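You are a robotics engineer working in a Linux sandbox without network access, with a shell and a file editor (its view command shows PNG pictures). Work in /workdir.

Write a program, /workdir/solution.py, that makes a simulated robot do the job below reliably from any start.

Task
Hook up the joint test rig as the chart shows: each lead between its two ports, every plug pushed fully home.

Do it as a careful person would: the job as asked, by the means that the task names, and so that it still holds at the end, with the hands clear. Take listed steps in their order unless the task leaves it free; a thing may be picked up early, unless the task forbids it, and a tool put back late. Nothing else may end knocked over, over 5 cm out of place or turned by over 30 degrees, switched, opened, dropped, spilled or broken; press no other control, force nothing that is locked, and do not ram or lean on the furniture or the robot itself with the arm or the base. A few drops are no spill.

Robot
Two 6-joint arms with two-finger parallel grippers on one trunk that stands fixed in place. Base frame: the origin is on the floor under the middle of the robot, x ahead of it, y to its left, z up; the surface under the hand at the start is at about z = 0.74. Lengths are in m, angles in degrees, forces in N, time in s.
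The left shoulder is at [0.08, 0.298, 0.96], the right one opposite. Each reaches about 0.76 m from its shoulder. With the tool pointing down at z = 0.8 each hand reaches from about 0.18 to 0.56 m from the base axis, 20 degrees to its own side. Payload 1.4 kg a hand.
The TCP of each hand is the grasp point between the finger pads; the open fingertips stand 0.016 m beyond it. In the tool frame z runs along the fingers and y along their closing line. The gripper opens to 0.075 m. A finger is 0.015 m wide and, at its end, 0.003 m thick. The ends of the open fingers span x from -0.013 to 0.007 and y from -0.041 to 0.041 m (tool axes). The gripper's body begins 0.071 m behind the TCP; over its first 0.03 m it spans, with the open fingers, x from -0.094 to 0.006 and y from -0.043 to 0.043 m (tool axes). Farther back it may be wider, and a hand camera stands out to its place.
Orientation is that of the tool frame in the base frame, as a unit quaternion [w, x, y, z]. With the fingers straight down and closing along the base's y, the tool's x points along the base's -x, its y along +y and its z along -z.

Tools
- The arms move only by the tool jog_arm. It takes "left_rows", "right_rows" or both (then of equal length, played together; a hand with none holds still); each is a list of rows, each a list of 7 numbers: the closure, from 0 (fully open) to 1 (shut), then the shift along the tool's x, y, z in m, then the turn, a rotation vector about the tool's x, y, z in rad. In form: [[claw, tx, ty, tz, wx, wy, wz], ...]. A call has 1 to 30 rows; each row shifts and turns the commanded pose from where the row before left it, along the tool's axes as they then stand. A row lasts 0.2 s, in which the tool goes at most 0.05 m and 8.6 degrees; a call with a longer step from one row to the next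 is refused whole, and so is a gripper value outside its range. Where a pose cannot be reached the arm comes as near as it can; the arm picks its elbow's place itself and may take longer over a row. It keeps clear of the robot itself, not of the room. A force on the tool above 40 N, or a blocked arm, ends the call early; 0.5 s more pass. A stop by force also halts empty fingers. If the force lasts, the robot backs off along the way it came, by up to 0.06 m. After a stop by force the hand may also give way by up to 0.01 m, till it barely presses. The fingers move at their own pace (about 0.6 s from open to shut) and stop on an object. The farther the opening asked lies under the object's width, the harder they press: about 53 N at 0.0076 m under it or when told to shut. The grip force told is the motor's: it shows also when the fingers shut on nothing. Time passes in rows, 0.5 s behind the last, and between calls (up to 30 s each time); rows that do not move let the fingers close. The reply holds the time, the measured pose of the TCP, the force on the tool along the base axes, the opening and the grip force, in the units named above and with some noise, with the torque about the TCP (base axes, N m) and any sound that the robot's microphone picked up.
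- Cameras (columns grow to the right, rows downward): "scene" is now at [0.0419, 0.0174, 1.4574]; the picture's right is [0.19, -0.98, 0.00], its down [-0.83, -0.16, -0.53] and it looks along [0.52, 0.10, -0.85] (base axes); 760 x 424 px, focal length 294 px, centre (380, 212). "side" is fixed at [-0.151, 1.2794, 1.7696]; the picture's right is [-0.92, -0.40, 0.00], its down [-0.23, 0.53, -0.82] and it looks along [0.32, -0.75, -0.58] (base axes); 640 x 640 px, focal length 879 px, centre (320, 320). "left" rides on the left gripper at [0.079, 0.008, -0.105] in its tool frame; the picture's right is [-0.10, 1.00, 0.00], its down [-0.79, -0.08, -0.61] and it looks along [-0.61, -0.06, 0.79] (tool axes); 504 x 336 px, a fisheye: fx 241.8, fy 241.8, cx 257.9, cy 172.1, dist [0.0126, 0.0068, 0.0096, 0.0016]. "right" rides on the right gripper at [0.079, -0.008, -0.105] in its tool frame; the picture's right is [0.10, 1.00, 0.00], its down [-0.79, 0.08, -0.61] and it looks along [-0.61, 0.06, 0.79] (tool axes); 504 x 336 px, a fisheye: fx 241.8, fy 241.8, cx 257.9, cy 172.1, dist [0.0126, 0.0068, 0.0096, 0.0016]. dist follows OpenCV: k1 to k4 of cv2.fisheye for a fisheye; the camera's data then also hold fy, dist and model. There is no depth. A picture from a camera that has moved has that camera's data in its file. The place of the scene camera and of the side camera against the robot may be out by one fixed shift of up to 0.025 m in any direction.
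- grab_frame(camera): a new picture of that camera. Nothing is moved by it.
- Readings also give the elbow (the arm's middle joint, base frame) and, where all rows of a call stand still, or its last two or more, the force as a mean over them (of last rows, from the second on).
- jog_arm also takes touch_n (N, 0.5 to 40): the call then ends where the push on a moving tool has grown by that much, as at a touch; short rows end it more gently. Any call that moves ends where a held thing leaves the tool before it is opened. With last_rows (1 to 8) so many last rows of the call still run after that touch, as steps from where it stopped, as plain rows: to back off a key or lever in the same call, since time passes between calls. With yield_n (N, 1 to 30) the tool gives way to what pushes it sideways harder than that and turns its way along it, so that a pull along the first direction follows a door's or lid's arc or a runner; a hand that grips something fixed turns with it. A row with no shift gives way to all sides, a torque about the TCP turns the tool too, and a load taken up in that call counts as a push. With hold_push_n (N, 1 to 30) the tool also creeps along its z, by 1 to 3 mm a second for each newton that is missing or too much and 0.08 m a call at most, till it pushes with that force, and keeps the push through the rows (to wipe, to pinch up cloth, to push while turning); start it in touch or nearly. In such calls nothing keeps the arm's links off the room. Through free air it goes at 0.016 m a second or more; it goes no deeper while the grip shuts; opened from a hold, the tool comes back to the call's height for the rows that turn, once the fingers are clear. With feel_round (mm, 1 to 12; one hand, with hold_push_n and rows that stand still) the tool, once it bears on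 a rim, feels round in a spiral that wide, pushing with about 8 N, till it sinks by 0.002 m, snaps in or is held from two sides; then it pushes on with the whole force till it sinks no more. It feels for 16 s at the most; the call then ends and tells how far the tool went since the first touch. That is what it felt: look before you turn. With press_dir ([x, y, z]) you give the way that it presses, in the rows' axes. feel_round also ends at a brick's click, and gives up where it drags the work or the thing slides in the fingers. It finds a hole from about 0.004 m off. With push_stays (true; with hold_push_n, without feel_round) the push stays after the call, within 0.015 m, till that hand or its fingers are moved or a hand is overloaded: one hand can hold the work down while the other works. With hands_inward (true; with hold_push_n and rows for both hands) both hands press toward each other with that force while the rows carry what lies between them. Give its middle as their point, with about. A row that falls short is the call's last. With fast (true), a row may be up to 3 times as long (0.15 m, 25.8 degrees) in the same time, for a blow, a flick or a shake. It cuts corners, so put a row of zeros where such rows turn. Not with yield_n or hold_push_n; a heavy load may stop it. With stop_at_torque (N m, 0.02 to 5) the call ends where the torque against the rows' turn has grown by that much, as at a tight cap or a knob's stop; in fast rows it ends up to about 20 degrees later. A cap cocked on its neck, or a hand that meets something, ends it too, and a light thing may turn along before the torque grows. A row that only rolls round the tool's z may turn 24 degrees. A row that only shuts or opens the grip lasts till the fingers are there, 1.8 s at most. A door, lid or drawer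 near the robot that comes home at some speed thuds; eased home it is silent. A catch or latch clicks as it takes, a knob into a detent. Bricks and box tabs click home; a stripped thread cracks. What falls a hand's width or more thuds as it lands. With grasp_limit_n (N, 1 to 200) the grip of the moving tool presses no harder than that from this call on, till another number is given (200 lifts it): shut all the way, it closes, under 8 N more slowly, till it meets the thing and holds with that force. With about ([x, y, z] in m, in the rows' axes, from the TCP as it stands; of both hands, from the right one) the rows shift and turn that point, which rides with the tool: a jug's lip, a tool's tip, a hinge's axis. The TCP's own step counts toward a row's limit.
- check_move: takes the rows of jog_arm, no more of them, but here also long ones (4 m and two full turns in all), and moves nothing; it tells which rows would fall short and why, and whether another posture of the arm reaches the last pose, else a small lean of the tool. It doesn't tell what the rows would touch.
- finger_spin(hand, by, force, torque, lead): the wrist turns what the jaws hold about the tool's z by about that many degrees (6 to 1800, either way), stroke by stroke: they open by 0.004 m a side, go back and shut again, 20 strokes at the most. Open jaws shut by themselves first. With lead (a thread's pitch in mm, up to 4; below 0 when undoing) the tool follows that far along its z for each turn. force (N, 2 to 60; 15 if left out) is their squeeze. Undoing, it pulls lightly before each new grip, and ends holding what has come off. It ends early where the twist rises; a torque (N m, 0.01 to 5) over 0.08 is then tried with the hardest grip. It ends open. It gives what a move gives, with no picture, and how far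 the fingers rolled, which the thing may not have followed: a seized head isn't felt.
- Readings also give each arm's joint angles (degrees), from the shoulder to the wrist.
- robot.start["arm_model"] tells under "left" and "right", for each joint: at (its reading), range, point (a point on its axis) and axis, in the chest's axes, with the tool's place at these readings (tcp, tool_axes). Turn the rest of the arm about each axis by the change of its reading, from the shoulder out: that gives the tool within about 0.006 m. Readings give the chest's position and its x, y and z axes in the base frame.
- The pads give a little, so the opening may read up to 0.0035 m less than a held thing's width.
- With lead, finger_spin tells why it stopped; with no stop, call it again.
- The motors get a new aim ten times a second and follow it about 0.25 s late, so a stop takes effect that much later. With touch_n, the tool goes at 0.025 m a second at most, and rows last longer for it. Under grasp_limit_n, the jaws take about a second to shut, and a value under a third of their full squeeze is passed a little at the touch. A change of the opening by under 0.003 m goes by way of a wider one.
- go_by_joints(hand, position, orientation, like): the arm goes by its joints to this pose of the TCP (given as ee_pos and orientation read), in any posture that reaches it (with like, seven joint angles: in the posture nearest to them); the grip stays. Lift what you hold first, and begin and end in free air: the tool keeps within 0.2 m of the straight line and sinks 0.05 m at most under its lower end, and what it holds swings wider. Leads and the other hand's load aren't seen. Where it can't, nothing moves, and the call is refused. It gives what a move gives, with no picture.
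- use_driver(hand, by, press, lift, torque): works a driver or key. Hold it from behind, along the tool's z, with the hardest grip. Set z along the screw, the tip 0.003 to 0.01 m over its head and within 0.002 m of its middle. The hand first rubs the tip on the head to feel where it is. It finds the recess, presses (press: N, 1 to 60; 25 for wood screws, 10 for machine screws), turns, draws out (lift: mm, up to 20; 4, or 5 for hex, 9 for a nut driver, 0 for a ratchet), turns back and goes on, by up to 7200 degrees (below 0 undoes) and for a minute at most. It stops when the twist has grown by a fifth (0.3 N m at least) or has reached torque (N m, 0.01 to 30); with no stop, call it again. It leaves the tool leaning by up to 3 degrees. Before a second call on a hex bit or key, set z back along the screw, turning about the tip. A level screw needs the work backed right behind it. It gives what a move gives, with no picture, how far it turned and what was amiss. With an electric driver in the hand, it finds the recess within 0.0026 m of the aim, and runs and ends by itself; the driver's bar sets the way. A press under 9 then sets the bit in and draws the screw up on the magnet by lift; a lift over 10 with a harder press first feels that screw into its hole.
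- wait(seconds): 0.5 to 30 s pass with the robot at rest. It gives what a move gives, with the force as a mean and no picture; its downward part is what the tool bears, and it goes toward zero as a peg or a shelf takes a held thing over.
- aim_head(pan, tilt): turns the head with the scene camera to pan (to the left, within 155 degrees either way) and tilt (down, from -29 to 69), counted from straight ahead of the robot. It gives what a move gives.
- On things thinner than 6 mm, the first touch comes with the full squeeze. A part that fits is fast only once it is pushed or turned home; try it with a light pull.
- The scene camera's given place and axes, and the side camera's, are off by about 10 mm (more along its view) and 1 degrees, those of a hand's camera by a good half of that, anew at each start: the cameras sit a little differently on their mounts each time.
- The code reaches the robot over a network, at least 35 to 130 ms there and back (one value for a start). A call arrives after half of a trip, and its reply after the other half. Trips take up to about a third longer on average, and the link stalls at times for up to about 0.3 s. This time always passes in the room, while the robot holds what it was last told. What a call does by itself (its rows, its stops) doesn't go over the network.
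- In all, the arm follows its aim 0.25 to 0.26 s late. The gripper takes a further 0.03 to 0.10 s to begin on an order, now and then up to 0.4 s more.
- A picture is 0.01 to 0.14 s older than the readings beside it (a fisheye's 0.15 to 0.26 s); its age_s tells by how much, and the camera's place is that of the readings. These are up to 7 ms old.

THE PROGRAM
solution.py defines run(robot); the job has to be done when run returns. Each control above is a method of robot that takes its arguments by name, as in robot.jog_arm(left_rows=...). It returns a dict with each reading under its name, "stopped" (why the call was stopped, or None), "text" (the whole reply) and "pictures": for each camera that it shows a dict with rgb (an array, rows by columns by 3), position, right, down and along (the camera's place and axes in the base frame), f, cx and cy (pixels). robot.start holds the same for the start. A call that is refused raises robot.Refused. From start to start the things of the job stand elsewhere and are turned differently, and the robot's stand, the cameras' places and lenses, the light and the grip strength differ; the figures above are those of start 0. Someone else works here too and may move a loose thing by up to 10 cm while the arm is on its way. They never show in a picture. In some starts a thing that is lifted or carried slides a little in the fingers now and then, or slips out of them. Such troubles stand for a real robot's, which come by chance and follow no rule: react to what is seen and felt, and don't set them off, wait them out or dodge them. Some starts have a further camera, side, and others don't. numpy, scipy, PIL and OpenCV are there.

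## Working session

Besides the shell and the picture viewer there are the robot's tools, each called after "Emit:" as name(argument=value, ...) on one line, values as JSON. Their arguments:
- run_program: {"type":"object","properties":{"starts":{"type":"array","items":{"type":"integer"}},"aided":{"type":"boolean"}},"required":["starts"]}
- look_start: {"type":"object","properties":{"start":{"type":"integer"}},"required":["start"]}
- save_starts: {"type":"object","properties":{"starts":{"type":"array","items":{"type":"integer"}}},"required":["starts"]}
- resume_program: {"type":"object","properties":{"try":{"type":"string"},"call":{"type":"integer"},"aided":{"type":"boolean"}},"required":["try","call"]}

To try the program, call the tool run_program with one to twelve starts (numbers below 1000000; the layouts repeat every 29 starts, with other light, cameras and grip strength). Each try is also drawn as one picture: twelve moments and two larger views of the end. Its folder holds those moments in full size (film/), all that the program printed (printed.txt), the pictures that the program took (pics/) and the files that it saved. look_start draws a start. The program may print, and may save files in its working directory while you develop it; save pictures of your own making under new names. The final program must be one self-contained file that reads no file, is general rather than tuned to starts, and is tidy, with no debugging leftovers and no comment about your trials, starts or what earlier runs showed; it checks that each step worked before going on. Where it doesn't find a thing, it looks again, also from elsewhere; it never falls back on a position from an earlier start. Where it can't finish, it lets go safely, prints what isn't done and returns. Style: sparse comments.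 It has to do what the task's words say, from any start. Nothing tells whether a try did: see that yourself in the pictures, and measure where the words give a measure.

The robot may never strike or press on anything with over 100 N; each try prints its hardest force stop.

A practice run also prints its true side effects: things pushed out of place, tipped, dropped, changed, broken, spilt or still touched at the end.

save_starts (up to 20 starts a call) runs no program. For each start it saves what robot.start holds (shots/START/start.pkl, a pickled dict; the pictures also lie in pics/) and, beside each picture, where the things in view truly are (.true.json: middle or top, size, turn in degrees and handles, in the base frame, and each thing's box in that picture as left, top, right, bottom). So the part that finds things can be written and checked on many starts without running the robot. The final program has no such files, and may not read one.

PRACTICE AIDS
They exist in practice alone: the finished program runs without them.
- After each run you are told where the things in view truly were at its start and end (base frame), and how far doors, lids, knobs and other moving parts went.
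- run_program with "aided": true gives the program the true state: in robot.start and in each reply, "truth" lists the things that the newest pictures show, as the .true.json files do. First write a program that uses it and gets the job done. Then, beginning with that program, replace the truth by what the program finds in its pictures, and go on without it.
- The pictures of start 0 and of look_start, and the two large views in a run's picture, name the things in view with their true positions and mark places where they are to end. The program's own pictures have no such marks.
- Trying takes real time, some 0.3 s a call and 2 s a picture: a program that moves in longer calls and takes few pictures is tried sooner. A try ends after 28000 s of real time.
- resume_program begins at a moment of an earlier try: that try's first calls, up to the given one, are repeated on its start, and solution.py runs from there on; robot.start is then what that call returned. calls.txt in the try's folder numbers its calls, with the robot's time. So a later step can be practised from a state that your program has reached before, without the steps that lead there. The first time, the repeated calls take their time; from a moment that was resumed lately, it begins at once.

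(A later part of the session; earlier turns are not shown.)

```bash
cd /workdir && ls && wc -l src/*.py && cat src/h_job.py
```

```text
__pycache__
an1.py
an2.py
ba.py
clean.pkl
dev1.py
dev2.py
dev3.py
dev4.py
dev5.py
dev6.py
dev7.py
dev8.py
dev_a.py
dev_collect.py
dev_head.py
dev_probe.py
dev_repush.py
dev_repush2.py
dig.sh
geo0.py
geo1.py
geo2.py
heads.pkl
kin.py
lib.py
mk.sh
mont.py
obs.pkl
pics
runs
sh2.py
shots
show.py
sim
solution.py
src
src_v1
src_v2
src_v3
src_v4
src_v5
start0
t1.py
t10.py
t11.py
t12.py
t13.py
t14.py
t15.py
t16.py
t17.py
t18.py
t19.py
t2.py
t20.py
t21.py
t22.py
t23.py
t3.py
t30.py
t31.py
t32.py
t4.py
t40.py
t41.py
t42.py
t5.py
t50.py
t51.py
t52.py
t53.py
t54.py
t6.py
t60.py
t61.py
t62.py
t63.py
t64.py
t7.py
t8.py
t9.py
v
  208 src/a_base.py
  185 src/b_rig.py
   60 src/c_fingers.py
  251 src/d_plugs.py
  277 src/e_arm.py
  108 src/f_grips.py
  194 src/g_plan.py
  619 src/h_job.py
 1902 total


# ---------------------------------------------------------------- the job

PUSH_WAY = np.array([1, 0, -0.2])
PUSHES = (21, False), (25, False), (24, True), (30, False)
ENTRY_OFFSETS = np.array([(0, 0, 0), (0, 0, 0), (0, 0, -1.5), (0, 0, 1.5), (0, 1.5, 0), (0, -1.5, 0)]) * MM
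REMEMBERED = 0.62
MOST_STEPS, MOST_ATTEMPTS, MOST_RESTARTS, MOST_STALLS = 60, 10, 3, 2
PORT_GROUPS = (('MOTOR', 'ENCODER', 'BRAKE'), ('X1', 'X2', 'X3')), (('STOP', 'SUPPLY'), ('X4', 'X5'))
SEARCH_SPOTS = ((-0.1, 0.3), (-0.1, 0.15), (-0.1, 0), (-0.24, 0.15)), ((-0.1, -0.27), (-0.1, -0.12), (-0.24, -0.15))


def raised(T, height):
    return pose((0, 0, height)) @ T


def tilt_of(tool):
    return np.arctan2(-tool[2, 0], -tool[2, 2])


def off_ray(picture, point, other):
    """How far other is from the camera's ray through point."""
    eye = picture.camera[:3, 3]
    return np.linalg.norm(np.cross(unit(point - eye), other - eye))


class Plug:
    """A loose plug, or something that looked like one."""

    def __init__(self, colour, place, belief=0, socket=None):
        self.colour, self.pose, self.belief, self.socket = colour, place, belief, socket
        self.covariance = None
        self.anchored = True
        self.score, self.misses, self.failures = 0, 0, []

    @property
    def middle(self):
        return body_middle(self.pose)

    @property
    def trust(self):
        return max(self.score, self.belief) - 0.25 * self.misses


class Job:
    def __init__(self, robot):
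        self.robot = robot
        self.arms = [Arm(robot, 'left'), Arm(robot, 'right')]
        self.reaches = {}
        self.seated = set()
        self.plugs = []
        self.moves, self.attempts, self.restarts = (dict.fromkeys(CHART, 0) for _ in range(3))
        self.doubts = dict.fromkeys(PORTS, 0)
        self.head, self.searched = None, False
        self.random = np.random.default_rng(0)

    # ------------------------------------------------------------ looking

    def locate_rig(self):
        for arm in self.arms:
            arm.park()
        for pan, tilt in ((0, 55), (0, 48), (12, 60), (-12, 52)):
            self.robot.aim_head(pan=pan, tilt=tilt)
            picture = Picture(self.robot.grab_frame(camera='scene')['pictures']['scene'])
            rig = find_rig(picture)
            if rig is not None:
                camera = inverse(rig) @ picture.given
                support, step, _ = fit_rig(picture, camera, spread(8, 8, 8, 1, 1, 1), np.zeros(6))
                log('head support', support)
                if support > 0.4:
                    break
        else:
            raise Trouble('the rig was not found')
        self.head = camera @ small_pose(step)
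        for arm in self.arms:
            arm.tracker = Tracker(arm.chain, rig)
            self.calibrate(arm)
            self.reaches[arm] = Reach(arm)

    def calibrate(self, arm):
        """Looks at the rig from a few sides, till the hand camera has pinned it down twice."""
        arm.set_opening(40 * MM)
        good = 0
        for x, y, z, tilt in ((-0.2, 0.1, 0.13, 15), (-0.12, 0.14, 0.1, 35), (-0.17, 0.04, 0.12, 25), (-0.15, 0.2, 0.15, 10)):
            arm.move(pose((x, y * arm.sign, z), hand_axes(0, tilt * DEG)), speed=0.22, strict=False)
            good += arm.look(self.seated).support > 0
            if good == 2:
                break
        self.withdraw(arm)
        if not good:
            raise Trouble(f'the {arm.side} hand camera does not find the rig')

    def free_count(self, colour):
        return len(set(CHART[colour]) - self.seated)

    def register(self, picture, colour):
        """Adds the loose plugs of a colour that the picture shows to those that are known."""
        for score, place in find_plugs(picture, colour):
            middle = body_middle(place)
            if any(off_ray(picture, middle, body_middle(pose(port_point(port)))) < 14 * MM for port in self.seated & set(CHART[colour])):
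                continue
            plug = next((p for p in self.plugs if p.colour == colour and off_ray(picture, middle, p.middle) < 10 * MM), None)
            if plug is None:
                plug = Plug(colour, place)
                self.plugs.append(plug)
            elif score > 0.65 and abs(wrap(yaw_of(place) - yaw_of(plug.pose))) > 25 * DEG:
                plug.pose = place
            plug.score = max(plug.score, score)
            if picture.dist is not None and score > 0.5:
                plug.belief = max(plug.belief, score)

    def loose(self, colour):
        plugs = sorted((p for p in self.plugs if p.colour == colour and p.trust > 0.4), key=lambda p: -p.trust)
        return plugs[:self.free_count(colour)]

    def survey(self):
        scene = Picture(self.robot.grab_frame(camera='scene')['pictures']['scene'])
        scene.camera = self.head
        sort_colours(scene)
        self.plugs = [plug for plug in self.plugs if plug.belief or plug.misses]
        for plug in self.plugs:
            plug.score = 0
        for colour in CHART:
            if self.free_count(colour):
                self.register(scene, colour)
        loose = [plug for colour in CHART for plug in self.loose(colour)]
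        for plug in self.plugs:
            plug.belief = REMEMBERED * (plug in loose)
        note('survey', scene, loose=[(p.colour, p.pose) for p in loose], scores=' '.join(f'{p.colour[:3]}{p.score:.2f}' for p in loose if p.score < 0.7))
        return scene, loose

    def overlook(self, arm, point, heading=None):
        """A picture of this place from as steeply above, and as nearly along the heading, as the arm can manage."""
        radial = point - arm.shoulder()
        easy = 0.7 * np.arctan2(radial[1], radial[0])
        turn = 0 if heading is None else np.clip(easy + wrap(2 * (heading - easy)) / 2, -60 * DEG, 60 * DEG) - easy
        views = itertools.product(np.arange(0, 51, 5) * DEG, (0, 0.3, 0.6, 1))
        for tilt, share in sorted(views, key=lambda view: view[0] + 0.5 * view[1] * abs(turn)):
            axes = hand_axes(easy + (1 - share) * turn, tilt)
            eye, ray = axes @ arm.mount[:3, 3], axes @ (-0.3, 0, 1)
            tool = pose(point - ray * (point[2] - eye[2] - 0.11) / ray[2] - eye, axes)
            if clearance(tool, self.seated) > 15 * MM and arm.ease(tool) > 6 * DEG:
                break
        arm.set_opening(50 * MM)
        arm.move(tool, speed=0.2, strict=False)
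        return arm.look(self.seated)

    def search(self):
        """Goes over the table with the hand cameras, for plugs that the head does not see."""
        for arm, spots in zip(self.arms, SEARCH_SPOTS):
            for x, y in spots:
                missing = [colour for colour in CHART if len(self.loose(colour)) < self.free_count(colour)]
                if missing:
                    picture = self.overlook(arm, np.array([x, y, HALF_WIDTH]))
                    note('search', picture)
                    for colour in missing:
                        self.register(picture, colour)
            self.withdraw(arm)

    def judge(self, picture, port):
        """Whether the picture tells how a plug sits; one that is not fully home counts as loose again."""
        plug = Plug(LEAD_OF[port], pose(port_point(port)), 1, port)
        plug.covariance = spread(5, 0.7, 0.7, 10, 2, 3)
        seen = self.refit(picture, plug, wide=True)
        log('  inspect', port, seen, round(plug.pose[0, 3] / MM, 1), round(score_plug(picture, plug.colour, plug.pose[None])[0], 2))
        if seen and plug.pose[0, 3] < -(1 + 0.7 * self.doubts[port]) * MM:
            self.doubts[port] += 1
            plug.socket = port if plug.pose[0, 3] > -NOSE_LENGTH else None
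            self.plugs.append(plug)
            self.seated.remove(port)
        elif not seen and score_plug(picture, plug.colour, plug.pose[None])[0] < 0.15:
            self.seated.remove(port)
        return seen or port not in self.seated

    def inspect(self):
        """Checks the seated plugs from close by."""
        for arm, groups in zip(self.arms, PORT_GROUPS):
            for group in groups:
                ports = sorted(self.seated & set(group))
                for back, heading in ((0.05, None), (0.035, 0), (0.07, 0.3 * arm.sign)):
                    if ports:
                        picture = self.overlook(arm, np.mean([port_point(port) for port in ports], axis=0) - (back, 0, 0), heading)
                        ports = [port for port in ports if not (picture.support and self.judge(picture, port))]
            self.withdraw(arm)
        for arm in self.arms:
            arm.sounds = ''

    def refit(self, picture, plug, wide=False):
        start = search_plug(picture, plug.colour, plug.pose, plug.covariance, self.random) if wide else plug.pose
        T = inverse(picture.camera)
        view, covariance, body, relief = fit_plug(picture, plug.colour, T @ plug.pose, plug.covariance, T @ start)
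        note('sight', picture, plug.colour, view, body=body, relief=relief, plug=picture.camera @ view)
        if body + 0.4 * relief < 0.6:
            return False
        plug.pose, plug.anchored = picture.camera @ view, picture.support > 0
        plug.covariance = covariance + spread(0.6, 0.6, 0.6, 0.7, 0.7, 0.7)
        return True

    def first_sight(self, arm, plug):
        """Finds the plug anew from above; gives the cables round it."""
        picture = self.overlook(arm, plug.middle, yaw_of(plug.pose))
        score, place = seek_plug(picture, plug.colour, plug.middle)
        ray = place[:3, :3].T @ unit(picture.camera[:3, 3] - body_middle(place))
        seen = Plug(plug.colour, place)
        seen.covariance = spread(2, 2, 1, 6, 10, 5)
        seen.covariance[:3, :3] += np.outer(ray, ray) * (6 * MM) ** 2
        if score < (0.4 if self.refit(picture, seen) else 0.55):
            note('lost', picture, score=score)
            plug.misses += 1
            self.register(picture, plug.colour)
            raise Trouble('the plug is not where it was')
        plug.pose, plug.covariance = seen.pose, seen.covariance + spread(1.5, 1.5, 1.5, 2, 3, 1.5)
        plug.anchored = picture.support > 0
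        return cables_near(picture, plug.colour, plug.pose)

    def next_sight(self, arm, plug, wide=False):
        picture = arm.look(self.seated)
        if not plug.anchored or not picture.support:
            plug.covariance = plug.covariance + spread(2, 2, 2, 0, 0, 1)
        if not plug.anchored:
            plug.pose = picture.camera @ inverse(picture.expected) @ plug.pose
        for growth in (1, 10, None):
            if self.refit(picture, plug, wide or growth != 1):
                return
            if growth:
                plug.covariance = plug.covariance + growth * spread(3, 3, 3, 5, 8, 5)
        plug.misses += 0.5
        raise Trouble('the plug was lost from sight')

    def measure_grip(self, arm, colour, held):
        """The plug's pose in the hand and in the rig frame."""
        picture = arm.look(self.seated)
        view = fit_held(picture, colour, inverse(arm.mount) @ held, 1, self.random)
        if view is None:
            raise Trouble('the plug has slipped')
        note('held', picture, colour, view, held=GRIPS[0].tool @ arm.mount @ view, plug=picture.camera @ view)
        return arm.mount @ view, picture.camera @ view

    # ------------------------------------------------------------ handling

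    def choose_grip(self, arm, plug, cables, port):
        def cost(grip):
            extra = DETOUR if not grip.inserts else room_cost(pose(port_point(port)) @ grip.tool, ())
            return grip_cost(arm, plug, grip, self.seated) + grip.clutter(cables) + min(extra, DETOUR)

        grip = min(GRIPS, key=cost)
        log('  grip', GRIPS.index(grip), round(cost(grip), 2), np.round(grip.covered(cables), 2))
        if cost(grip) == np.inf:
            raise Trouble('this hand cannot get at the plug')
        return grip

    def approach(self, arm, plug, grip):
        """Brings the open fingers round the plug."""
        def goal(height, shift=0):
            return raised(grip.on(plug.pose, shift), height * MM + max(0, HALF_WIDTH - plug.middle[2]) * plug.anchored)

        arm.set_opening(grip.opening)
        arm.move(goal(95), goal(58), speed=0.15)
        self.next_sight(arm, plug, wide=True)
        if max(reach_cost(arm, goal(0, shift), self.seated) for shift in (0, grip.shift)) == np.inf:
            raise Trouble('the plug lies otherwise')
        arm.move(goal(24), speed=0.08)
        self.next_sight(arm, plug)
        if grip.shift:
            arm.set_opening(grip.entry_opening)
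            arm.move(goal(24, grip.shift), speed=0.05)
        for height in (17, 11, 6, 1, -2) if grip.shift else (17, 11, 6):
            arm.creep(goal(height, grip.shift))
        if grip.shift:
            peek('entry', arm)
            arm.set_opening(grip.opening)
            for shift in np.linspace(grip.shift, 0, int(abs(grip.shift) / (8 * MM)) + 2):
                arm.creep(goal(-2, shift))
        self.next_sight(arm, plug)
        for height in (0, 0, 0, 0) if grip.shift else (3, 0.7, 0, 0, 0):
            arm.creep(goal(height))
            error = rotation([0, 0, -yaw_of(plug.pose)]) @ (arm.tool() - goal(0))[:3, 3]
            log('  creep', height, error / MM)
            if height < 1 and np.all(np.abs(error) < np.array([2, 3, 1.2]) * MM):
                break
        if error[2] > 4.5 * MM:
            raise Trouble('the fingers rest on something')

    def close_on(self, arm, plug, grip):
        """Shuts the fingers, gently at first; gives the plug's pose in the hand and whether a cable lies on its front."""
        held = inverse(arm.tool()) @ plug.pose
        for force in (18, 200):
            arm.grip(0, force)
            log('  width', round(arm.opening / MM, 1))
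            if not grip.widths[0] < arm.opening < grip.widths[1]:
                raise Trouble(f'the fingers shut to {arm.opening / MM:.1f} mm')
        nose = unit(held[:3, 0] * (1, 0, 1))
        side = np.array([0, np.sign(grip.axes[1, 1]), 0])
        view = inverse(arm.mount) @ pose(held[:3, 3] * (1, 0, 1), np.column_stack([nose, side, np.cross(nose, side)]))
        picture = arm.look(self.seated)
< truncated lines 390-426 >
...= (goal @ held)[:3, 3]
        arm.move(*self.lift_off(arm, held, height), pose((min(0, -50 * MM - x), 0, height - z)) @ goal, goal, speed=0.08)

    def aloft(self, arm, held, x, y, z, yaw, pitch):
        """The hand's pose that holds the plug so, turned and shifted toward the shoulder as far as the arm needs."""
        radial = np.array([x, y, z]) - arm.shoulder()
        turn = np.clip(np.arctan2(radial[1], radial[0]), -30 * DEG, 30 * DEG) - yaw
        for step in range(30):
            tool = pitched(x, y - np.sign(radial[1]) * 0.01 * max(step - 6, 0), z, yaw + turn * min(step / 6, 1), pitch) @ inverse(held)
            if arm.ease(tool) > 8 * DEG:
                return tool
        raise Trouble('out of reach')

    def draw_out(self, arm, held, end, y, side, inward):
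        """Lifts a lead till its other end, which lies at end, hangs free, and lays it down again as a U.

        The held plug comes down at y and the other one further inward; side is 1 if the left one is held."""
        here = arm.tool() @ held
        top = np.clip(end[0] + 0.04, -0.13, HANG_X), np.clip(end[1], here[1, 3] - 0.1, here[1, 3] + 0.1)
        hang = HANG_X, y - side * inward
        at = functools.partial(self.aloft, arm, held)
        arm.move(*self.lift_off(arm, held, 0.09), at(-0.12, (here[1, 3] + top[1]) / 2, 0.25, yaw_of(here) / 2, 30 * DEG),
                 at(*top, 0.4, 0, 50 * DEG), speed=0.09)
        arm.glide(at(*top, HANG_Z, 0, HANG_PITCH), 0.06)
        peek('top')
        arm.glide(at(*hang, HANG_Z, 0, HANG_PITCH), 0.08)
        peek('hang')
        arm.move(at(*hang, 0.43, 0, HANG_PITCH), speed=0.02)
        peek('down')
        arm.move(at(-0.105, y - 0.2 * side * inward, 0.3, side * 20 * DEG, 20 * DEG), at(-0.1, y + 0.01 * side, 0.15, side * 20 * DEG, 0),
                 at(-0.07, y, 0.07, 0, 0), speed=0.08)

    def choose_place(self, arm, held, costs):
        """The hand's pose that lays the held plug at the cheapest of PLACES that it can reach."""
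        def resting(middle, yaw):
            tool = lying(middle, yaw) @ inverse(held)
            tool = tool @ pose(axes=rotation([0, tilt_of(tool) - np.clip(tilt_of(tool), 0, 45 * DEG), 0]))
            lowest = min(apply(tool @ held, [(0, 0, 0), (-BODY_LENGTH, 0, 0)])[:, 2].min() - HALF_WIDTH,
                         apply(tool, HAND_POINTS)[:, 2].min() - 2 * MM)
            return raised(tool, -lowest)

        here = arm.tool() @ held
        best = np.inf, resting((min(body_middle(here)[0], -0.075), body_middle(here)[1], HALF_WIDTH), yaw_of(here))
        costs = costs + np.minimum(self.reaches[arm].places, 3)
        options = sorted((cost + abs(yaw) / 40, index, yaw) for index, cost in enumerate(costs) for yaw in range(-150, 151, 30))
        for cost, index, yaw in options[:900]:
            if cost > best[0]:
                break
            tool = resting(PLACES[index], yaw * DEG)
            best = min(best, (cost + reach_cost(arm, tool, self.seated), tool), key=lambda option: option[0])
        return best[1]

    def lay_down(self, arm, plug, held, tool, lowest):
        log('  lay down at', fmt(tool @ held))
        height = np.interp(np.linalg.norm((tool - arm.tool())[:2, 3]), (0.04, 0.12), (lowest, 2 * lowest))
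        self.carry(arm, held, raised(tool, 0.6 * lowest), height)
        arm.move(raised(tool, 4 * MM), speed=0.025)
        self.plugs.append(Plug(plug.colour, tool @ held, REMEMBERED))
        self.plugs[-1].failures = plug.failures[-1:] if np.linalg.norm(self.plugs[-1].middle - plug.middle) < 0.02 else []
        arm.grip(38 * MM)
        arm.move(raised(arm.tool(), 20 * MM), speed=0.05)
        arm.set_opening(65 * MM)

    def withdraw(self, arm):
        """Lets go of whatever the hand holds and takes the arm out of the head's view."""
        for back in () if arm.parked else (1, 0, 2):
            try:
                if arm.opening < 25 * MM and arm.claw > 0.97:
                    x, _, z = arm.tool()[:3, 3]
                    if z > 0.07 and arm.opening > 2 * MM and back == 1:
                        arm.move(pose((min(0, -0.1 - x), 0, 0.04 - z)) @ arm.tool(), speed=0.08, strict=False)
                    arm.grip(arm.opening + 14 * MM)
                tool = arm.tool()
                if tool[2, 3] < 0.2:
                    arm.move(pose((-8 * MM * back, 0, 30 * MM)) @ tool,
                             pose((-30 * MM * back, 0, max(0.17 - tool[2, 3], 0.04))) @ tool, strict=False)
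                arm.park()
                return
            except Trouble as trouble:
                log('TROUBLE withdrawing', trouble)

    def push(self, arm, held, place, forces):
        """Commands that keep the held plug level at place while it pushes with each of these forces."""
        return [arm.pressing(pose(place) @ inverse(held), force * PUSH_WAY, place + (6 * MM, 0, 0)) for force in forces]

    def inserts(self, arm, held, port):
        tool = pose(port_point(port)) @ inverse(held)
        return 20 * DEG < tilt_of(tool) < 51 * DEG and tool[1, 1] > 0 and clearance(tool, self.seated) > -MM and arm.ease(tool) > DEG

    def enter(self, arm, colour, held, mouth):
        """Feeds the nose into a port, on a line along which the shoulder keeps turning one way."""
        radial = mouth - arm.shoulder()
        angle = np.arctan2(radial[1], radial[0])
        way = np.array([1, -np.copysign(np.tan(max(0, 20 * DEG - abs(angle))), angle), 0])

        def goal(depth):
            return pose(mouth + depth * MM * way - (NOSE_LENGTH, 0, 0)) @ inverse(held)

        arm.move(goal(-24), speed=0.05)
        for depth in (-18, -14, -10):
            arm.creep(goal(depth))
        held, _ = self.measure_grip(arm, colour, held)
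        for depth in (-7, -4, -2):
            arm.creep(goal(depth))
        log('  before', ((arm.tool() @ held)[:3, 3] - mouth) / MM)
        arm.creep(goal(2), 0.5)
        log('  land', ((arm.tool() @ held)[:3, 3] - mouth) / MM)
        arm.play([q + arm.lag for q in self.push(arm, held, mouth - (8 * MM, 0, 0), (1, 2, 3, 4, 5))])
        arm.play(shaken(self.push(arm, held, mouth - (6 * MM, 0, 0), (5, 6, 7, 7, 7))))
        return self.measure_grip(arm, colour, held)

    def push_home(self, arm, colour, held, port, pushes, again=False):
        """Pushes till the plug snaps in, then tries it with a light pull; True if it stays in the port.

        One that stays without a snap is not taken as seated till it has been pushed again with a fresh grip."""
        home = port_point(port) - (1.5 * MM, 0, 0)
        snaps = arm.sounds.count('snap')
        for force, shake in pushes:
            rise, stay, fall = (self.push(arm, held, home, forces)
                                for forces in (np.linspace(8, force, 5), [force] * 5, np.linspace(force, 0, 7)))
            with contextlib.suppress(Trouble):
                arm.play(rise + (shaken(stay) if shake else stay) + fall)
            snapped = arm.sounds.count('snap') > snaps
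            log('  push', force, snapped)
            if snapped:
                break
        arm.play(self.push(arm, held, home, (-2, -4, -5, -5, -5, -5)))
        if self.measure_grip(arm, colour, held)[1][0, 3] < (-5.5 if snapped else -2.5 if again else -4) * MM:
            return False
        if snapped or again:
            self.seated.add(port)
        else:
            self.plugs.append(Plug(colour, pose(port_point(port)), 1, port))
        with contextlib.suppress(Trouble):
            arm.play(self.push(arm, held, home, (0, 4, 8, 12, 12, 12, 8, 4, 0)))
        return True

    def insert(self, arm, colour, held, port):
        arm.settle()
        held, _ = self.measure_grip(arm, colour, held)
        for attempt, offset in enumerate(ENTRY_OFFSETS):
            if not self.inserts(arm, held, port):
                raise Trouble('the plug sits askew in the fingers')
            mouth = port_point(port) + offset
            held, place = self.enter(arm, colour, held, mouth)
            depth = place[0, 3]
            inside = depth > -10.2 * MM or attempt == 1 and np.linalg.norm(place[1:3, 3] - mouth[1:]) < 3 * MM
            if inside and self.push_home(arm, colour, held, port, PUSHES if depth > -8.3 * MM else PUSHES[:1]):
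                return
            arm.play(self.push(arm, held, mouth - (15 * MM, 0, 0), (2, 0, -2, -3, -1, 0)))
            if depth < -10.2 * MM:
                held = pose(-np.clip(depth + NOSE_LENGTH - 0.3 * MM, -2 * MM, 2 * MM) * unit(held[:3, 3] - arm.mount[:3, 3])) @ held
        raise Trouble('the plug does not enter')

    def unplug(self, arm, held, port):
        for most in (15, 22, 30):
            arm.play(self.push(arm, held, port_point(port) - (10 * MM, 0, 0), -np.r_[np.linspace(0, most, 8), [most] * 3]))
            log('  pull', most, fmt(arm.tool() @ held))
            if (arm.tool() @ held)[0, 3] < -NOSE_LENGTH:
                arm.aim, arm.sounds = arm.q, ''
                return
        arm.play(self.push(arm, held, port_point(port), (-15, -5, 0, 8, 12, 12, 6, 0)))
        raise Trouble('the plug does not come out')

    def deliver(self, plan, arm, plug, held, port):
        """Puts the held plug into its port, or else its whole lead within the other hand's reach; False if it does neither."""
        if plug.socket and self.push_home(arm, plug.colour, held, port, PUSHES[:3], again=True):
            return True
        front = pose(port_point(port) - (40 * MM, 0, 0)) @ inverse(held)
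        if self.free_count(plug.colour) == 2:
            end = (plan.partner(plug) or plug).middle
            cost, inward = plan.landing(arm, port, plan.connected)
            if cost == np.inf or not self.inserts(arm, held, port):
                tool = self.choose_place(arm, held, plan.place_costs(plug, port, True))
                self.draw_out(arm, held, end, (tool @ held)[1, 3], side_of(port), 0.09)
                self.lay_down(arm, plug, held, tool, 40 * MM)
                return True
            log('  landing', round(float(cost), 2), round(inward, 2))
            self.draw_out(arm, held, end, PORTS[port], side_of(port), inward)
            arm.move(front, speed=0.08)
        elif self.inserts(arm, held, port):
            self.carry(arm, held, front, np.interp(abs(plug.pose[1, 3] - PORTS[port]), (0.03, 0.12), (0.06, 0.1)))
        else:
            return False
        self.insert(arm, plug.colour, held, port)
        return True

    def handle(self, plan, arm, plug, port):
        """Takes a plug, from the mat or out of a socket, to a port; failing that, lays it down where that will be easier."""
        socket = plug.socket if plug.socket in self.seated else None
        self.seated.discard(socket)
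        try:
            grip, held = self.fetch(arm, plug, port)
            if socket:
                self.unplug(arm, held, socket)
                plug.pose, plug.socket = arm.tool() @ held, None
        except Trouble:
            self.seated.update([socket] if socket else [])
            raise
        self.plugs = [other for other in self.plugs if other.colour != plug.colour]
        self.moves[plug.colour] += 1
        self.searched = False
        try:
            if grip.inserts and self.deliver(plan, arm, plug, held, port):
                return
        except Trouble as trouble:
            log('  giving up:', trouble)
            if arm.opening < 2 * MM or arm.claw < 1:
                return
        tool = self.choose_place(arm, held, plan.place_costs(plug, port, False))
        self.lay_down(arm, plug, held, tool, (18 if grip.tail else 40) * MM)

    def start_over(self, plan, lead):
        """The step that pulls a lead's one seated plug, so as to lift the lead out anew; it tries the ports in turn."""
        socket = next(port for port in CHART[lead] if port in self.seated)
        self.restarts[lead] += 1
        self.attempts[lead] = 0
        port = socket if self.restarts[lead] % 2 else plan.free_ports(lead)[0]
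        arm = min(self.arms, key=lambda arm: self.reaches[arm].ports[socket] + min(plan.landing(arm, port, plan.connected)[0], 5))
        return arm, Plug(lead, pose(port_point(socket)), socket=socket), port

    def next_step(self, plan):
        """(arm, plug, port), or None. A lead that has been begun is finished first."""
        begun = [lead for lead in CHART if self.free_count(lead) == 1]
        log('  order', round(float(plan.rest(plan.connected)[0]), 1), ' '.join(plan.rest(plan.connected)[1]))
        for lead in [plug.colour for plug in plan.loose if plug.socket] + begun + plan.rest(plan.connected)[1]:
            cost, step = plan.first_step(lead, plan.connected)
            if lead in begun and (cost == np.inf or self.attempts[lead] > 3) and self.restarts[lead] < MOST_RESTARTS:
                return self.start_over(plan, lead)
            if cost < np.inf and self.attempts[lead] < MOST_ATTEMPTS:
                return step
        return None

    def step(self):
        """Does the next thing; False if there is nothing to be done."""
        scene, loose = self.survey()
        if len(loose) + len(self.seated) < len(PORTS) and not self.searched:
            self.searched = True
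            self.search()
            return True
        plan = Plan(self.reaches, scene, loose, self.seated, self.moves)
        step = self.next_step(plan)
        if step is None:
            return False
        arm, plug, port = step
        log(arm.side, plug.colour, port, fmt(plug.pose))
        self.attempts[plug.colour] += 1
        self.handle(plan, *step)
        if port in self.seated:
            self.attempts[plug.colour] = 0
        return True

    def work(self):
        """Goes on till all plugs have been seen to be home, or till fresh looks bring no way forward."""
        self.locate_rig()
        stalls = 0
        for _ in range(MOST_STEPS):
            try:
                if len(self.seated) == len(PORTS) or any('pop' in arm.sounds for arm in self.arms):
                    self.inspect()
                    if len(self.seated) == len(PORTS):
                        return
                if not self.step():
                    stalls += 1
                    if stalls > MOST_STALLS:
                        return
                    self.inspect()
                    self.plugs = [plug for plug in self.plugs if plug.socket]
                    self.searched, self.attempts = False, dict.fromkeys(CHART, 0)
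            except Trouble as trouble:
                log('TROUBLE', str(trouble)[:70])
            for arm in self.arms:
                self.withdraw(arm)


def run(robot):
    job = Job(robot)
    try:
        job.work()
    except Trouble as trouble:
        print('Stopped:', trouble)
    finally:
        for arm in job.arms:
            if arm.tracker:
                job.withdraw(arm)
    missing = [f'{LEAD_OF[port]} lead at {port}' for port in PORTS if port not in job.seated]
    print('Not done: ' + ', '.join(missing) if missing else 'All ten plugs are home.')
```

```bash
cd /workdir && cat dev_repush2.py dev_head.py mk.sh dig.sh && for s in 49 50; do echo "=== $s"; awk '/seated all ten/{f=1} f' runs/026_start$s/log.txt | cut -c1-220 | head -120; done
```

```text
_inspect = Job.inspect
def inspect(self):
    if len(self.seated) == 10 and not CUR.get('done'):
        CUR['done'] = True; print('seated all ten; forced re-push follows')
        for p in np.random.default_rng(CUR['rec'].calls).choice(list(PORTS), 3, replace=False): self.doubts[p] = -5
    _inspect(self)
    for p in PORTS: self.doubts[p] = max(self.doubts[p], 0)
Job.inspect = inspect


import pickle, time, builtins
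np.set_printoptions(suppress=True, linewidth=200, precision=2)
SEEN = set(); LOG = []; TXT = open('log.txt', 'w'); CUR = {}
def print(*a):
    builtins.print(*a, file=TXT, flush=True)
    if str(a[0]).startswith(('seated', 'Not', 'All')): builtins.print(*a)
log = print
def peek(tag, arm=None):
    if arm: return note(tag, arm.look(CUR['job'].seated))
    return
    job = CUR['job']; scene = Picture(job.robot.grab_frame(camera='scene')['pictures']['scene']); scene.camera = job.head
    note(tag, scene)
class Rec:
    def __init__(s, robot): s.robot = robot; s.start = robot.start; s.Refused = robot.Refused; s.calls = 0
    def __getattr__(s, k):
        def call(**kw):
            s.calls += 1; r = getattr(s.robot, k)(**kw)
            if k == 'grab_frame': s.last = r; s.cam = kw['camera']
            else:
                s.clock = r.get('clock')
                for l in r['text'].split('\n'):
                    if l.strip() and not l.startswith(('clock', 'left_', 'right_', 'chest', 'head pan', 'heard: snap')) and (l[:25] not in SEEN or l.startswith('heard')): SEEN.add(l[:25]); print('   ', l[:200])
            return r
        return call
def fmt(T):
    if isinstance(T, np.ndarray) and T.shape == (4, 4):
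        return '[' + ' '.join(f'{v:.1f}' for v in np.r_[T[:3, 3] * 1e3, Rotation.from_matrix(T[:3, :3]).as_euler('xyz') / DEG]) + ']'
    if isinstance(T, list): return ''
    return f'{T:.2f}' if isinstance(T, (float, np.floating)) else str(T)
def note(tag, picture, colour=None, view=None, **kw):
    rec = CUR['rec']; job = CUR['job']; data = dict(rec.last['pictures'][rec.cam]); data['rgb'] = cv2.imencode('.png', data['rgb'])[1]
    e = dict(tag=tag, side=rec.cam, data=data, truth=rec.last.get('truth'), camera=picture.camera, support=getattr(picture, 'support', 0), seated=set(job.seated), colour=colour, view=view, call=rec.calls, **kw)
    for a in job.arms:
        if a.side == rec.cam: e.update(q=a.q, aim=a.aim, mount=a.mount, state=a.tracker.state.copy(), opening=a.opening, force=a.reply[a.side + '_ft_force'])
    print(f"  {len(LOG)} c{rec.calls} t{rec.clock:.0f} {tag} s{e['support']:.2f}", ' '.join(f'{k} {fmt(v)}' for k, v in kw.items()))
    LOG.append(e)
_init = Job.__init__
def init(self, robot): CUR['job'] = self; _init(self, robot)
Job.__init__ = init
_run = run
def run(robot):
    CUR['rec'] = Rec(robot)
    try: _run(CUR['rec']); CUR['job'].survey()
    finally: pickle.dump(LOG, open('log.pkl', 'wb'))
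cd /workdir; cat src/*.py dev_head.py $1 > solution.py; python -m py_compile solution.py; date
for s in $2; do echo; echo -n "== $s"; grep -E '^(left|right|TROUBLE|  giving|  lay|  landing|  grip|    heard|Trace)' runs/$1_start$s/log.txt | cut -c1-62 | sed 's/ 8.[34] 0.0 0.0//; s/\.[0-9] / /g; s/\.[0-9]\]/]/; s/  grip 0 1.*//;s/  */ /g' | awk '/^(left|right)/{printf "\n"} length($0){printf "%s |", $0}' | cut -c1-200; done
=== 49
seated all ten; forced re-push follows
  114 c438 t827 sight s0.72 body 0.69 relief 1.00 plug [0.2 174.8 36.0 -4.3 -2.3 0.4]
  inspect BRAKE True 0.2 0.7
  115 c438 t827 sight s0.72 body 0.92 relief 1.00 plug [-0.2 220.1 35.1 0.3 -0.4 1.3]
  inspect ENCODER True -0.2 0.9
  116 c438 t827 sight s0.72 body 0.91 relief 1.00 plug [-0.8 264.8 35.4 4.5 -1.6 0.8]
  inspect MOTOR True -0.8 0.88
  117 c440 t831 sight s0.66 body 0.90 relief 1.00 plug [0.5 87.9 34.9 -0.3 0.3 0.4]
  inspect X1 True 0.5 0.86
  118 c440 t831 sight s0.66 body 0.90 relief 1.00 plug [0.1 44.5 34.7 0.9 0.4 -1.0]
  inspect X2 True 0.1 0.89
  119 c440 t831 sight s0.66 body 0.70 relief 1.00 plug [-0.4 -0.4 35.1 -4.5 -0.0 0.0]
  inspect X3 True -0.4 0.78
  120 c444 t840 sight s0.56 body 0.69 relief 1.00 plug [-0.6 -179.0 34.8 -4.8 1.4 0.8]
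  inspect STOP True -0.6 0.71
  121 c444 t840 sight s0.56 body 0.89 relief 1.00 plug [0.2 -278.2 34.6 -5.5 -0.7 -2.2]
  inspect SUPPLY True 0.2 0.85
  122 c446 t844 sight s0.65 body 0.92 relief 1.00 plug [-0.1 -44.6 35.5 -1.6 -1.9 -0.7]
  inspect X4 True -0.1 0.47
  123 c446 t844 sight s0.65 body 0.90 relief 1.00 plug [-0.5 -88.6 35.6 -1.1 -2.1 0.0]
  inspect X5 True -0.5 0.6
  124 c449 t849 survey s0.00 loose  scores gre0.00 yel0.56
  order 1.2 yellow grey
left grey X3 [-0.4 -0.4 35.1 -4.5 -0.0 0.0]
  125 c451 t855 sight s0.00 body 0.90 relief 1.00 plug [-0.5 -0.0 35.4 -1.4 -0.4 0.0]
  grip 0 0.8 [0. 0. 0. 0.]
  126 c453 t859 sight s0.58 body 0.90 relief 1.00 plug [-1.9 0.2 36.0 -1.4 -0.2 0.5]
  127 c455 t863 sight s0.74 body 0.95 relief 1.00 plug [-1.5 0.0 35.6 -1.2 -0.3 0.5]
  128 c459 t867 sight s0.76 body 0.72 relief 1.00 plug [-1.0 -0.2 34.8 -1.1 0.1 0.2]
  creep 3 [-1.63 -0.06  0.2 ]
  creep 0.7 [ 0.36 -0.75  1.43]
  creep 0 [ 0.57 -0.83 -0.21]
  width 16.1
  width 15.8
  129 c465 t875 refit s0.64 body 0.38 relief 1.00 change [0.1 -0.4 0.2 0.5 -0.1 -0.3]
  130 c465 t875 refit s0.64 body 0.58 gain 0.11 change [-5.5 0.0 -11.1 0.0 30.3 -0.1]
  131 c465 t875 grasp s0.64 hidden [False False False] held [-0.5 -0.4 0.4 0.5 -0.1 -0.3]
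  push 21 False
  push 25 False
  push 24 False
  132 c470 t891 held s0.67 held [-0.5 -0.4 0.4 0.5 -0.1 -0.3] plug [-1.9 -0.7 35.5 0.5 -0.1 -0.3]
  133 c475 t899 survey s0.00 loose  scores gre0.40 yel0.54
  order 3.1 yellow grey
left yellow X4 [-0.1 -44.6 35.5 -1.6 -1.9 -0.7]
  134 c477 t906 sight s0.66 body 0.93 relief 1.00 plug [-0.8 -44.2 36.0 -0.8 -0.1 0.5]
  grip 1 1.68 [0.06 0.12 0.13 0.14]
  135 c479 t908 sight s0.70 body 0.92 relief 1.00 plug [-1.4 -44.2 36.1 -1.7 0.5 0.3]
  136 c481 t911 sight s0.76 body 0.95 relief 1.00 plug [-1.3 -44.0 35.8 -1.4 0.2 0.3]
  137 c485 t915 sight s0.74 body 0.91 relief 1.00 plug [-1.5 -44.1 35.8 -1.8 -0.1 0.4]
  creep 3 [0.12 1.46 2.96]
  creep 0.7 [ 0.02  1.56 -0.5 ]
  width 16.0
  width 15.8
  138 c490 t921 refit s0.75 body 0.89 relief 1.00 change [-0.3 -0.5 -0.6 0.5 0.2 -1.0]
  139 c490 t921 grasp s0.75 hidden [False False False] held [-4.4 -0.5 -0.2 0.5 0.4 -1.0]
  push 21 False
  push 25 False
  push 24 False
  140 c495 t938 held s0.75 held [-4.4 -0.5 -0.2 0.5 0.4 -1.0] plug [-2.1 -44.6 36.0 0.3 0.1 -0.7]
  141 c500 t946 survey s0.00 loose  scores gre0.00
  order 2.0 grey
right grey BRAKE [9.0 -349.0 8.3 0.0 0.0 15.0]
  142 c502 t951 sight s0.57 body 0.56 relief 0.00 plug [-14.3 -356.3 2.1 -5.8 5.6 178.1]
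  143 c502 t951 lost s0.57 score 0.21
TROUBLE the plug is not where it was
  144 c505 t956 survey s0.00 loose  scores 
  145 c507 t960 search s0.77 
  146 c509 t963 search s0.59 
  147 c512 t969 survey s0.00 loose  scores gre0.00
  order 4.2 grey
left grey BRAKE [-148.3 356.9 8.3 0.0 0.0 169.0]
  148 c514 t974 sight s0.65 body 0.19 relief 0.00 plug [-153.9 351.4 4.4 1.9 -1.0 -173.5]
  149 c514 t974 lost s0.65 score 0.32
TROUBLE the plug is not where it was
  150 c517 t978 survey s0.00 loose  scores gre0.00
  order 4.2 grey
left grey BRAKE [-32.4 362.1 8.3 0.0 0.0 -173.0]
  151 c519 t984 sight s0.00 body 0.43 relief 0.00 plug [-21.5 352.4 7.3 -4.1 -1.2 -179.8]
  152 c519 t984 lost s0.00 score 0.22
TROUBLE the plug is not where it was
  153 c522 t990 survey s0.00 loose  scores gre0.00
  order 4.1 grey
left grey BRAKE [-93.3 349.1 8.3 0.0 0.0 -169.0]
  154 c524 t995 sight s0.00 body 0.37 relief 0.00 plug [-91.9 351.1 9.2 -6.3 0.3 -179.5]
  155 c524 t995 lost s0.00 score 0.32
TROUBLE the plug is not where it was
  156 c527 t1000 survey s0.00 loose  scores gre0.00
  order 20.0 grey
left grey X3 [0.0 0.0 35.0 0.0 0.0 0.0]
  157 c529 t1006 sight s0.00 body 0.90 relief 1.00 plug [0.4 1.0 35.4 -0.5 0.4 0.6]
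  grip 0 0.8 [0. 0. 0. 0.]
  158 c531 t1010 sight s0.73 body 0.90 relief 1.00 plug [-0.9 0.1 35.4 0.1 0.4 0.4]
  159 c533 t1013 sight s0.75 body 0.95 relief 1.00 plug [-0.6 -0.0 35.1 0.0 -0.1 0.3]
  160 c537 t1017 sight s0.76 body 0.87 relief 1.00 plug [-0.4 -0.2 34.8 -0.1 0.1 0.0]
  creep 3 [-1.06 -0.32  1.48]
  creep 0.7 [ 0.13 -0.9   1.27]
  creep 0 [ 0.04 -0.7   0.44]
  width 16.2
  width 15.6
  161 c543 t1024 refit s0.65 body 0.38 relief 1.00 change [-0.0 0.0 0.1 -0.1 0.6 0.4]
  162 c543 t1024 refit s0.65 body 0.38 gain 0.01 change [-0.5 -0.0 0.2 -0.0 0.8 0.2]
  163 c543 t1024 grasp s0.65 hidden [False False False] held [-0.1 0.0 -0.4 -0.1 0.6 0.4]
    heard: pop
  pull 15 [-75.0 4.2 7.0 3.4 12.5 -3.1]
  landing 1.59 0.14
  giving up: the arm fell short
  lay down at [-109.5 0.0 8.3 0.0 0.0 0.0]
TROUBLE out of reach
TROUBLE withdrawing the arm fell short
  164 c551 t1065 survey s0.00 loose  scores gre0.40
  165 c553 t1068 search s0.84 
  166 c556 t1073 survey s0.00 loose  scores gre0.41
  order 2.2 grey
right grey BRAKE [9.0 -349.0 8.3 0.0 0.0 15.0]
  167 c558 t1079 sight s0.59 body 0.68 relief 0.00 plug [2.4 -358.0 9.9 11.5 -1.9 -0.5]
  168 c558 t1079 lost s0.59 score 0.21
TROUBLE the plug is not where it was
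  169 c561 t1084 survey s0.00 loose  scores 
  order 20.0 grey
  170 c563 t1088 sight s0.75 body 0.92 relief 1.00 plug [0.1 219.8 34.8 -1.8 0.5 1.4]
=== 50
seated all ten; forced re-push follows
  120 c458 t837 sight s0.73 body 0.59 relief 1.00 plug [0.7 175.2 35.2 2.9 -0.1 2.5]
  inspect BRAKE True 0.7 0.57
  121 c458 t837 sight s0.73 body 0.90 relief 1.00 plug [0.2 219.7 35.1 -3.0 -0.1 0.7]
  inspect ENCODER True 0.2 0.89
  122 c458 t837 sight s0.73 body 0.94 relief 1.00 plug [-0.3 264.8 35.1 3.2 -0.3 1.0]
  inspect MOTOR True -0.3 0.92
  123 c460 t841 sight s0.68 body 0.92 relief 1.00 plug [0.4 87.5 35.1 -5.0 -0.3 -0.1]
  inspect X1 True 0.4 0.74
  124 c460 t841 sight s0.68 body 0.90 relief 1.00 plug [-0.1 44.2 34.7 -1.2 0.5 -0.7]
  inspect X2 True -0.1 0.89
  125 c460 t841 sight s0.68 body 0.82 relief 1.00 plug [0.7 -0.5 34.5 3.3 2.1 -1.0]
  inspect X3 True 0.7 0.85
  126 c464 t849 sight s0.53 body 0.83 relief 1.00 plug [-0.7 -180.6 34.2 -1.9 1.4 0.3]
  inspect STOP True -0.7 0.8
  127 c464 t849 sight s0.53 body 0.90 relief 1.00 plug [-0.2 -281.3 35.9 -6.8 -2.4 -1.0]
  inspect SUPPLY True -0.2 0.88
  128 c466 t853 sight s0.61 body 0.92 relief 1.00 plug [-0.4 -44.7 36.0 -1.8 -2.8 -1.4]
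  inspect X4 True -0.4 0.68
  129 c466 t853 sight s0.61 body 0.92 relief 1.00 plug [-0.9 -88.5 35.7 -4.7 -2.0 -1.8]
  inspect X5 True -0.9 0.82
  130 c469 t858 survey s0.00 loose  scores gre0.66 gre0.00
  order 0.5 blue green grey
left green X2 [-0.1 44.2 34.7 -1.2 0.5 -0.7]
  131 c471 t865 sight s0.67 body 0.92 relief 1.00 plug [-1.5 44.2 35.6 -0.5 0.9 -0.7]
  grip 0 0.81 [0. 0. 0. 0.]
  132 c473 t868 sight s0.71 body 0.92 relief 1.00 plug [-1.7 44.3 35.8 -0.5 1.1 -0.7]
  133 c475 t870 sight s0.63 body 0.93 relief 1.00 plug [-1.5 44.4 35.4 -0.5 0.3 -0.7]
  134 c479 t874 sight s0.81 body 0.93 relief 1.00 plug [-1.2 44.2 35.2 -0.7 -0.4 -0.3]
  creep 3 [-1.51  1.04  0.98]
  creep 0.7 [-1.53  1.45 -1.58]
  creep 0 [-0.52  0.56 -0.9 ]
  width 16.3
  width 16.1
  135 c485 t882 refit s0.80 body 0.82 relief 1.00 change [-0.6 0.1 -1.0 -0.1 -0.3 -0.1]
  136 c485 t882 grasp s0.80 hidden [False False False] held [0.0 0.1 -0.1 -0.1 -0.5 -0.1]
  push 21 False
  push 25 False
  push 24 False
  137 c490 t898 held s0.79 held [0.0 0.1 -0.1 -0.1 -0.5 -0.1] plug [-0.7 44.3 35.3 0.1 -0.3 -0.0]
  138 c495 t906 survey s0.00 loose  scores gre0.63
  order 1.0 blue grey
right blue SUPPLY [-0.2 -281.3 35.9 -6.8 -2.4 -1.0]
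  139 c497 t912 sight s0.00 body 0.92 relief 1.00 plug [-0.9 -280.1 35.2 0.7 -2.8 -0.7]
  grip 0 0.8 [0. 0. 0. 0.]
  140 c499 t916 sight s0.62 body 0.90 relief 1.00 plug [0.0 -279.3 34.0 1.3 -0.6 -1.1]
  141 c501 t918 sight s0.68 body 0.96 relief 1.00 plug [-0.0 -279.3 34.3 0.8 -0.4 -1.0]
  142 c505 t922 sight s0.62 body 0.93 relief 1.00 plug [0.0 -279.2 34.1 0.9 -0.3 -1.1]
  creep 3 [-1.23  0.24  2.12]
  creep 0.7 [-2.32 -0.19 -1.66]
  creep 0 [ 0.39 -0.42 -0.36]
  width 16.1
  width 16.0
  143 c511 t929 refit s0.60 body 0.82 relief 1.00 change [0.2 0.3 0.5 -0.2 0.2 0.8]
  144 c511 t929 grasp s0.60 hidden [False False False] held [-0.2 0.3 0.9 -0.2 0.3 0.8]
  push 21 False
  push 25 False
  push 24 False
  145 c516 t946 held s0.73 held [-0.2 0.3 0.9 -0.2 0.3 0.8] plug [-0.3 -279.9 34.0 0.3 -0.1 0.1]
  146 c521 t954 survey s0.00 loose  scores gre0.60
  order 1.0 grey
left grey BRAKE [-194.7 347.1 8.3 0.0 0.0 -11.0]
  147 c523 t958 sight s0.69 body 0.19 relief 0.00 plug [-187.5 347.5 7.6 1.5 4.3 -13.1]
  148 c523 t958 lost s0.69 score 0.35
TROUBLE the plug is not where it was
  149 c526 t963 survey s0.00 loose  scores gre0.56
  order 3.4 grey
left grey BRAKE [-224.0 343.3 8.3 0.0 0.0 -19.0]
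  150 c528 t968 sight s0.00 body 0.33 relief 0.00 plug [-211.1 353.3 8.2 -1.0 -2.4 -1.5]
  151 c528 t968 lost s0.00 score 0.38
TROUBLE the plug is not where it was
  152 c531 t973 survey s0.00 loose  scores gre0.55
  order 20.0 grey
right grey X3 [0.0 0.0 35.0 0.0 0.0 0.0]
  153 c533 t980 sight s0.64 body 0.89 relief 1.00 plug [-1.6 -0.0 36.6 0.2 2.4 -0.8]
  grip 0 0.8 [0. 0. 0. 0.]
  154 c535 t983 sight s0.68 body 0.92 relief 1.00 plug [-1.5 -0.2 36.3 -1.1 2.4 -1.5]
  155 c537 t985 sight s0.74 body 0.96 relief 1.00 plug [-1.1 -0.3 35.9 -0.8 1.8 -1.5]
  156 c541 t989 sight s0.82 body 0.93 relief 1.00 plug [-0.9 -0.3 35.4 -1.3 2.1 -1.5]
  creep 3 [-2.08 -0.65  2.37]
  creep 0.7 [0.86 2.24 2.02]
  creep 0 [-1.69 -0.14 -2.04]
  creep 0 [-1.87 -1.15 -3.22]
  creep 0 [-0.69 -0.61 -1.63]
  width 16.1
  width 15.8
  157 c549 t999 refit s0.76 body 0.61 relief 1.00 change [-0.1 -0.0 -0.4 -0.3 0.4 -0.1]
  158 c549 t999 grasp s0.76 hidden [False False False] held [0.4 -0.0 1.3 -0.3 0.3 -0.1]
    heard: pop
  pull 15 [-76.0 -1.8 7.9 -3.5 12.5 3.5]
  landing 3.1 0.13
  giving up: the arm fell short
  lay down at [-109.5 0.0 8.3 0.0 0.0 0.0]
TROUBLE the arm fell short
  159 c559 t1041 survey s0.00 loose  scores gre0.56
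  order 3.8 grey
right grey X3 [-67.3 36.6 8.3 0.0 0.0 -7.0]
  160 c561 t1050 sight s0.61 body 0.87 relief 1.00 plug [-69.9 34.7 9.2 1.7 -0.9 -8.3]
  grip 0 0.91 [0.   0.07 0.   0.07]
  161 c563 t1053 sight s0.69 body 0.88 relief 1.00 plug [-69.6 35.0 9.9 5.5 -0.3 -7.9]
  162 c565 t1056 sight s0.56 body 0.89 relief 1.00 plug [-69.6 34.7 10.0 6.9 0.0 -7.7]
  163 c569 t1061 sight s0.00 body 0.85 relief 1.00 plug [-68.8 35.5 9.0 7.2 0.0 -7.7]
  creep 3 [1.79 2.1  5.79]
  creep 0.7 [1.83 1.8  2.79]
  creep 0 [2.78 2.94 1.39]
  creep 0 [2.66 3.13 1.39]
  creep 0 [2.28 2.17 1.01]
  width 16.3
  width 15.7
  164 c577 t1072 refit s0.00 body 0.74 relief 1.00 change [-0.4 -0.1 -0.8 -0.4 0.6 -0.9]
  165 c577 t1072 grasp s0.00 hidden [False False False] held [-2.8 -0.1 -2.0 -0.5 1.1 -0.9]
  landing 3.25 0.14
  giving up: the arm fell short
  lay down at [-134.5 160.0 8.3 0.0 0.0 0.0]
TROUBLE the arm fell short
  166 c586 t1101 survey s0.00 loose  scores gre0.60
  order 0.2 grey
left grey BRAKE [14.7 348.6 8.3 0.0 0.0 -7.0]
  167 c588 t1108 sight s0.76 body 0.29 relief 0.56 plug [18.0 351.9 6.6 4.7 5.2 -8.4]
  168 c588 t1108 lost s0.76 score 0.44
```

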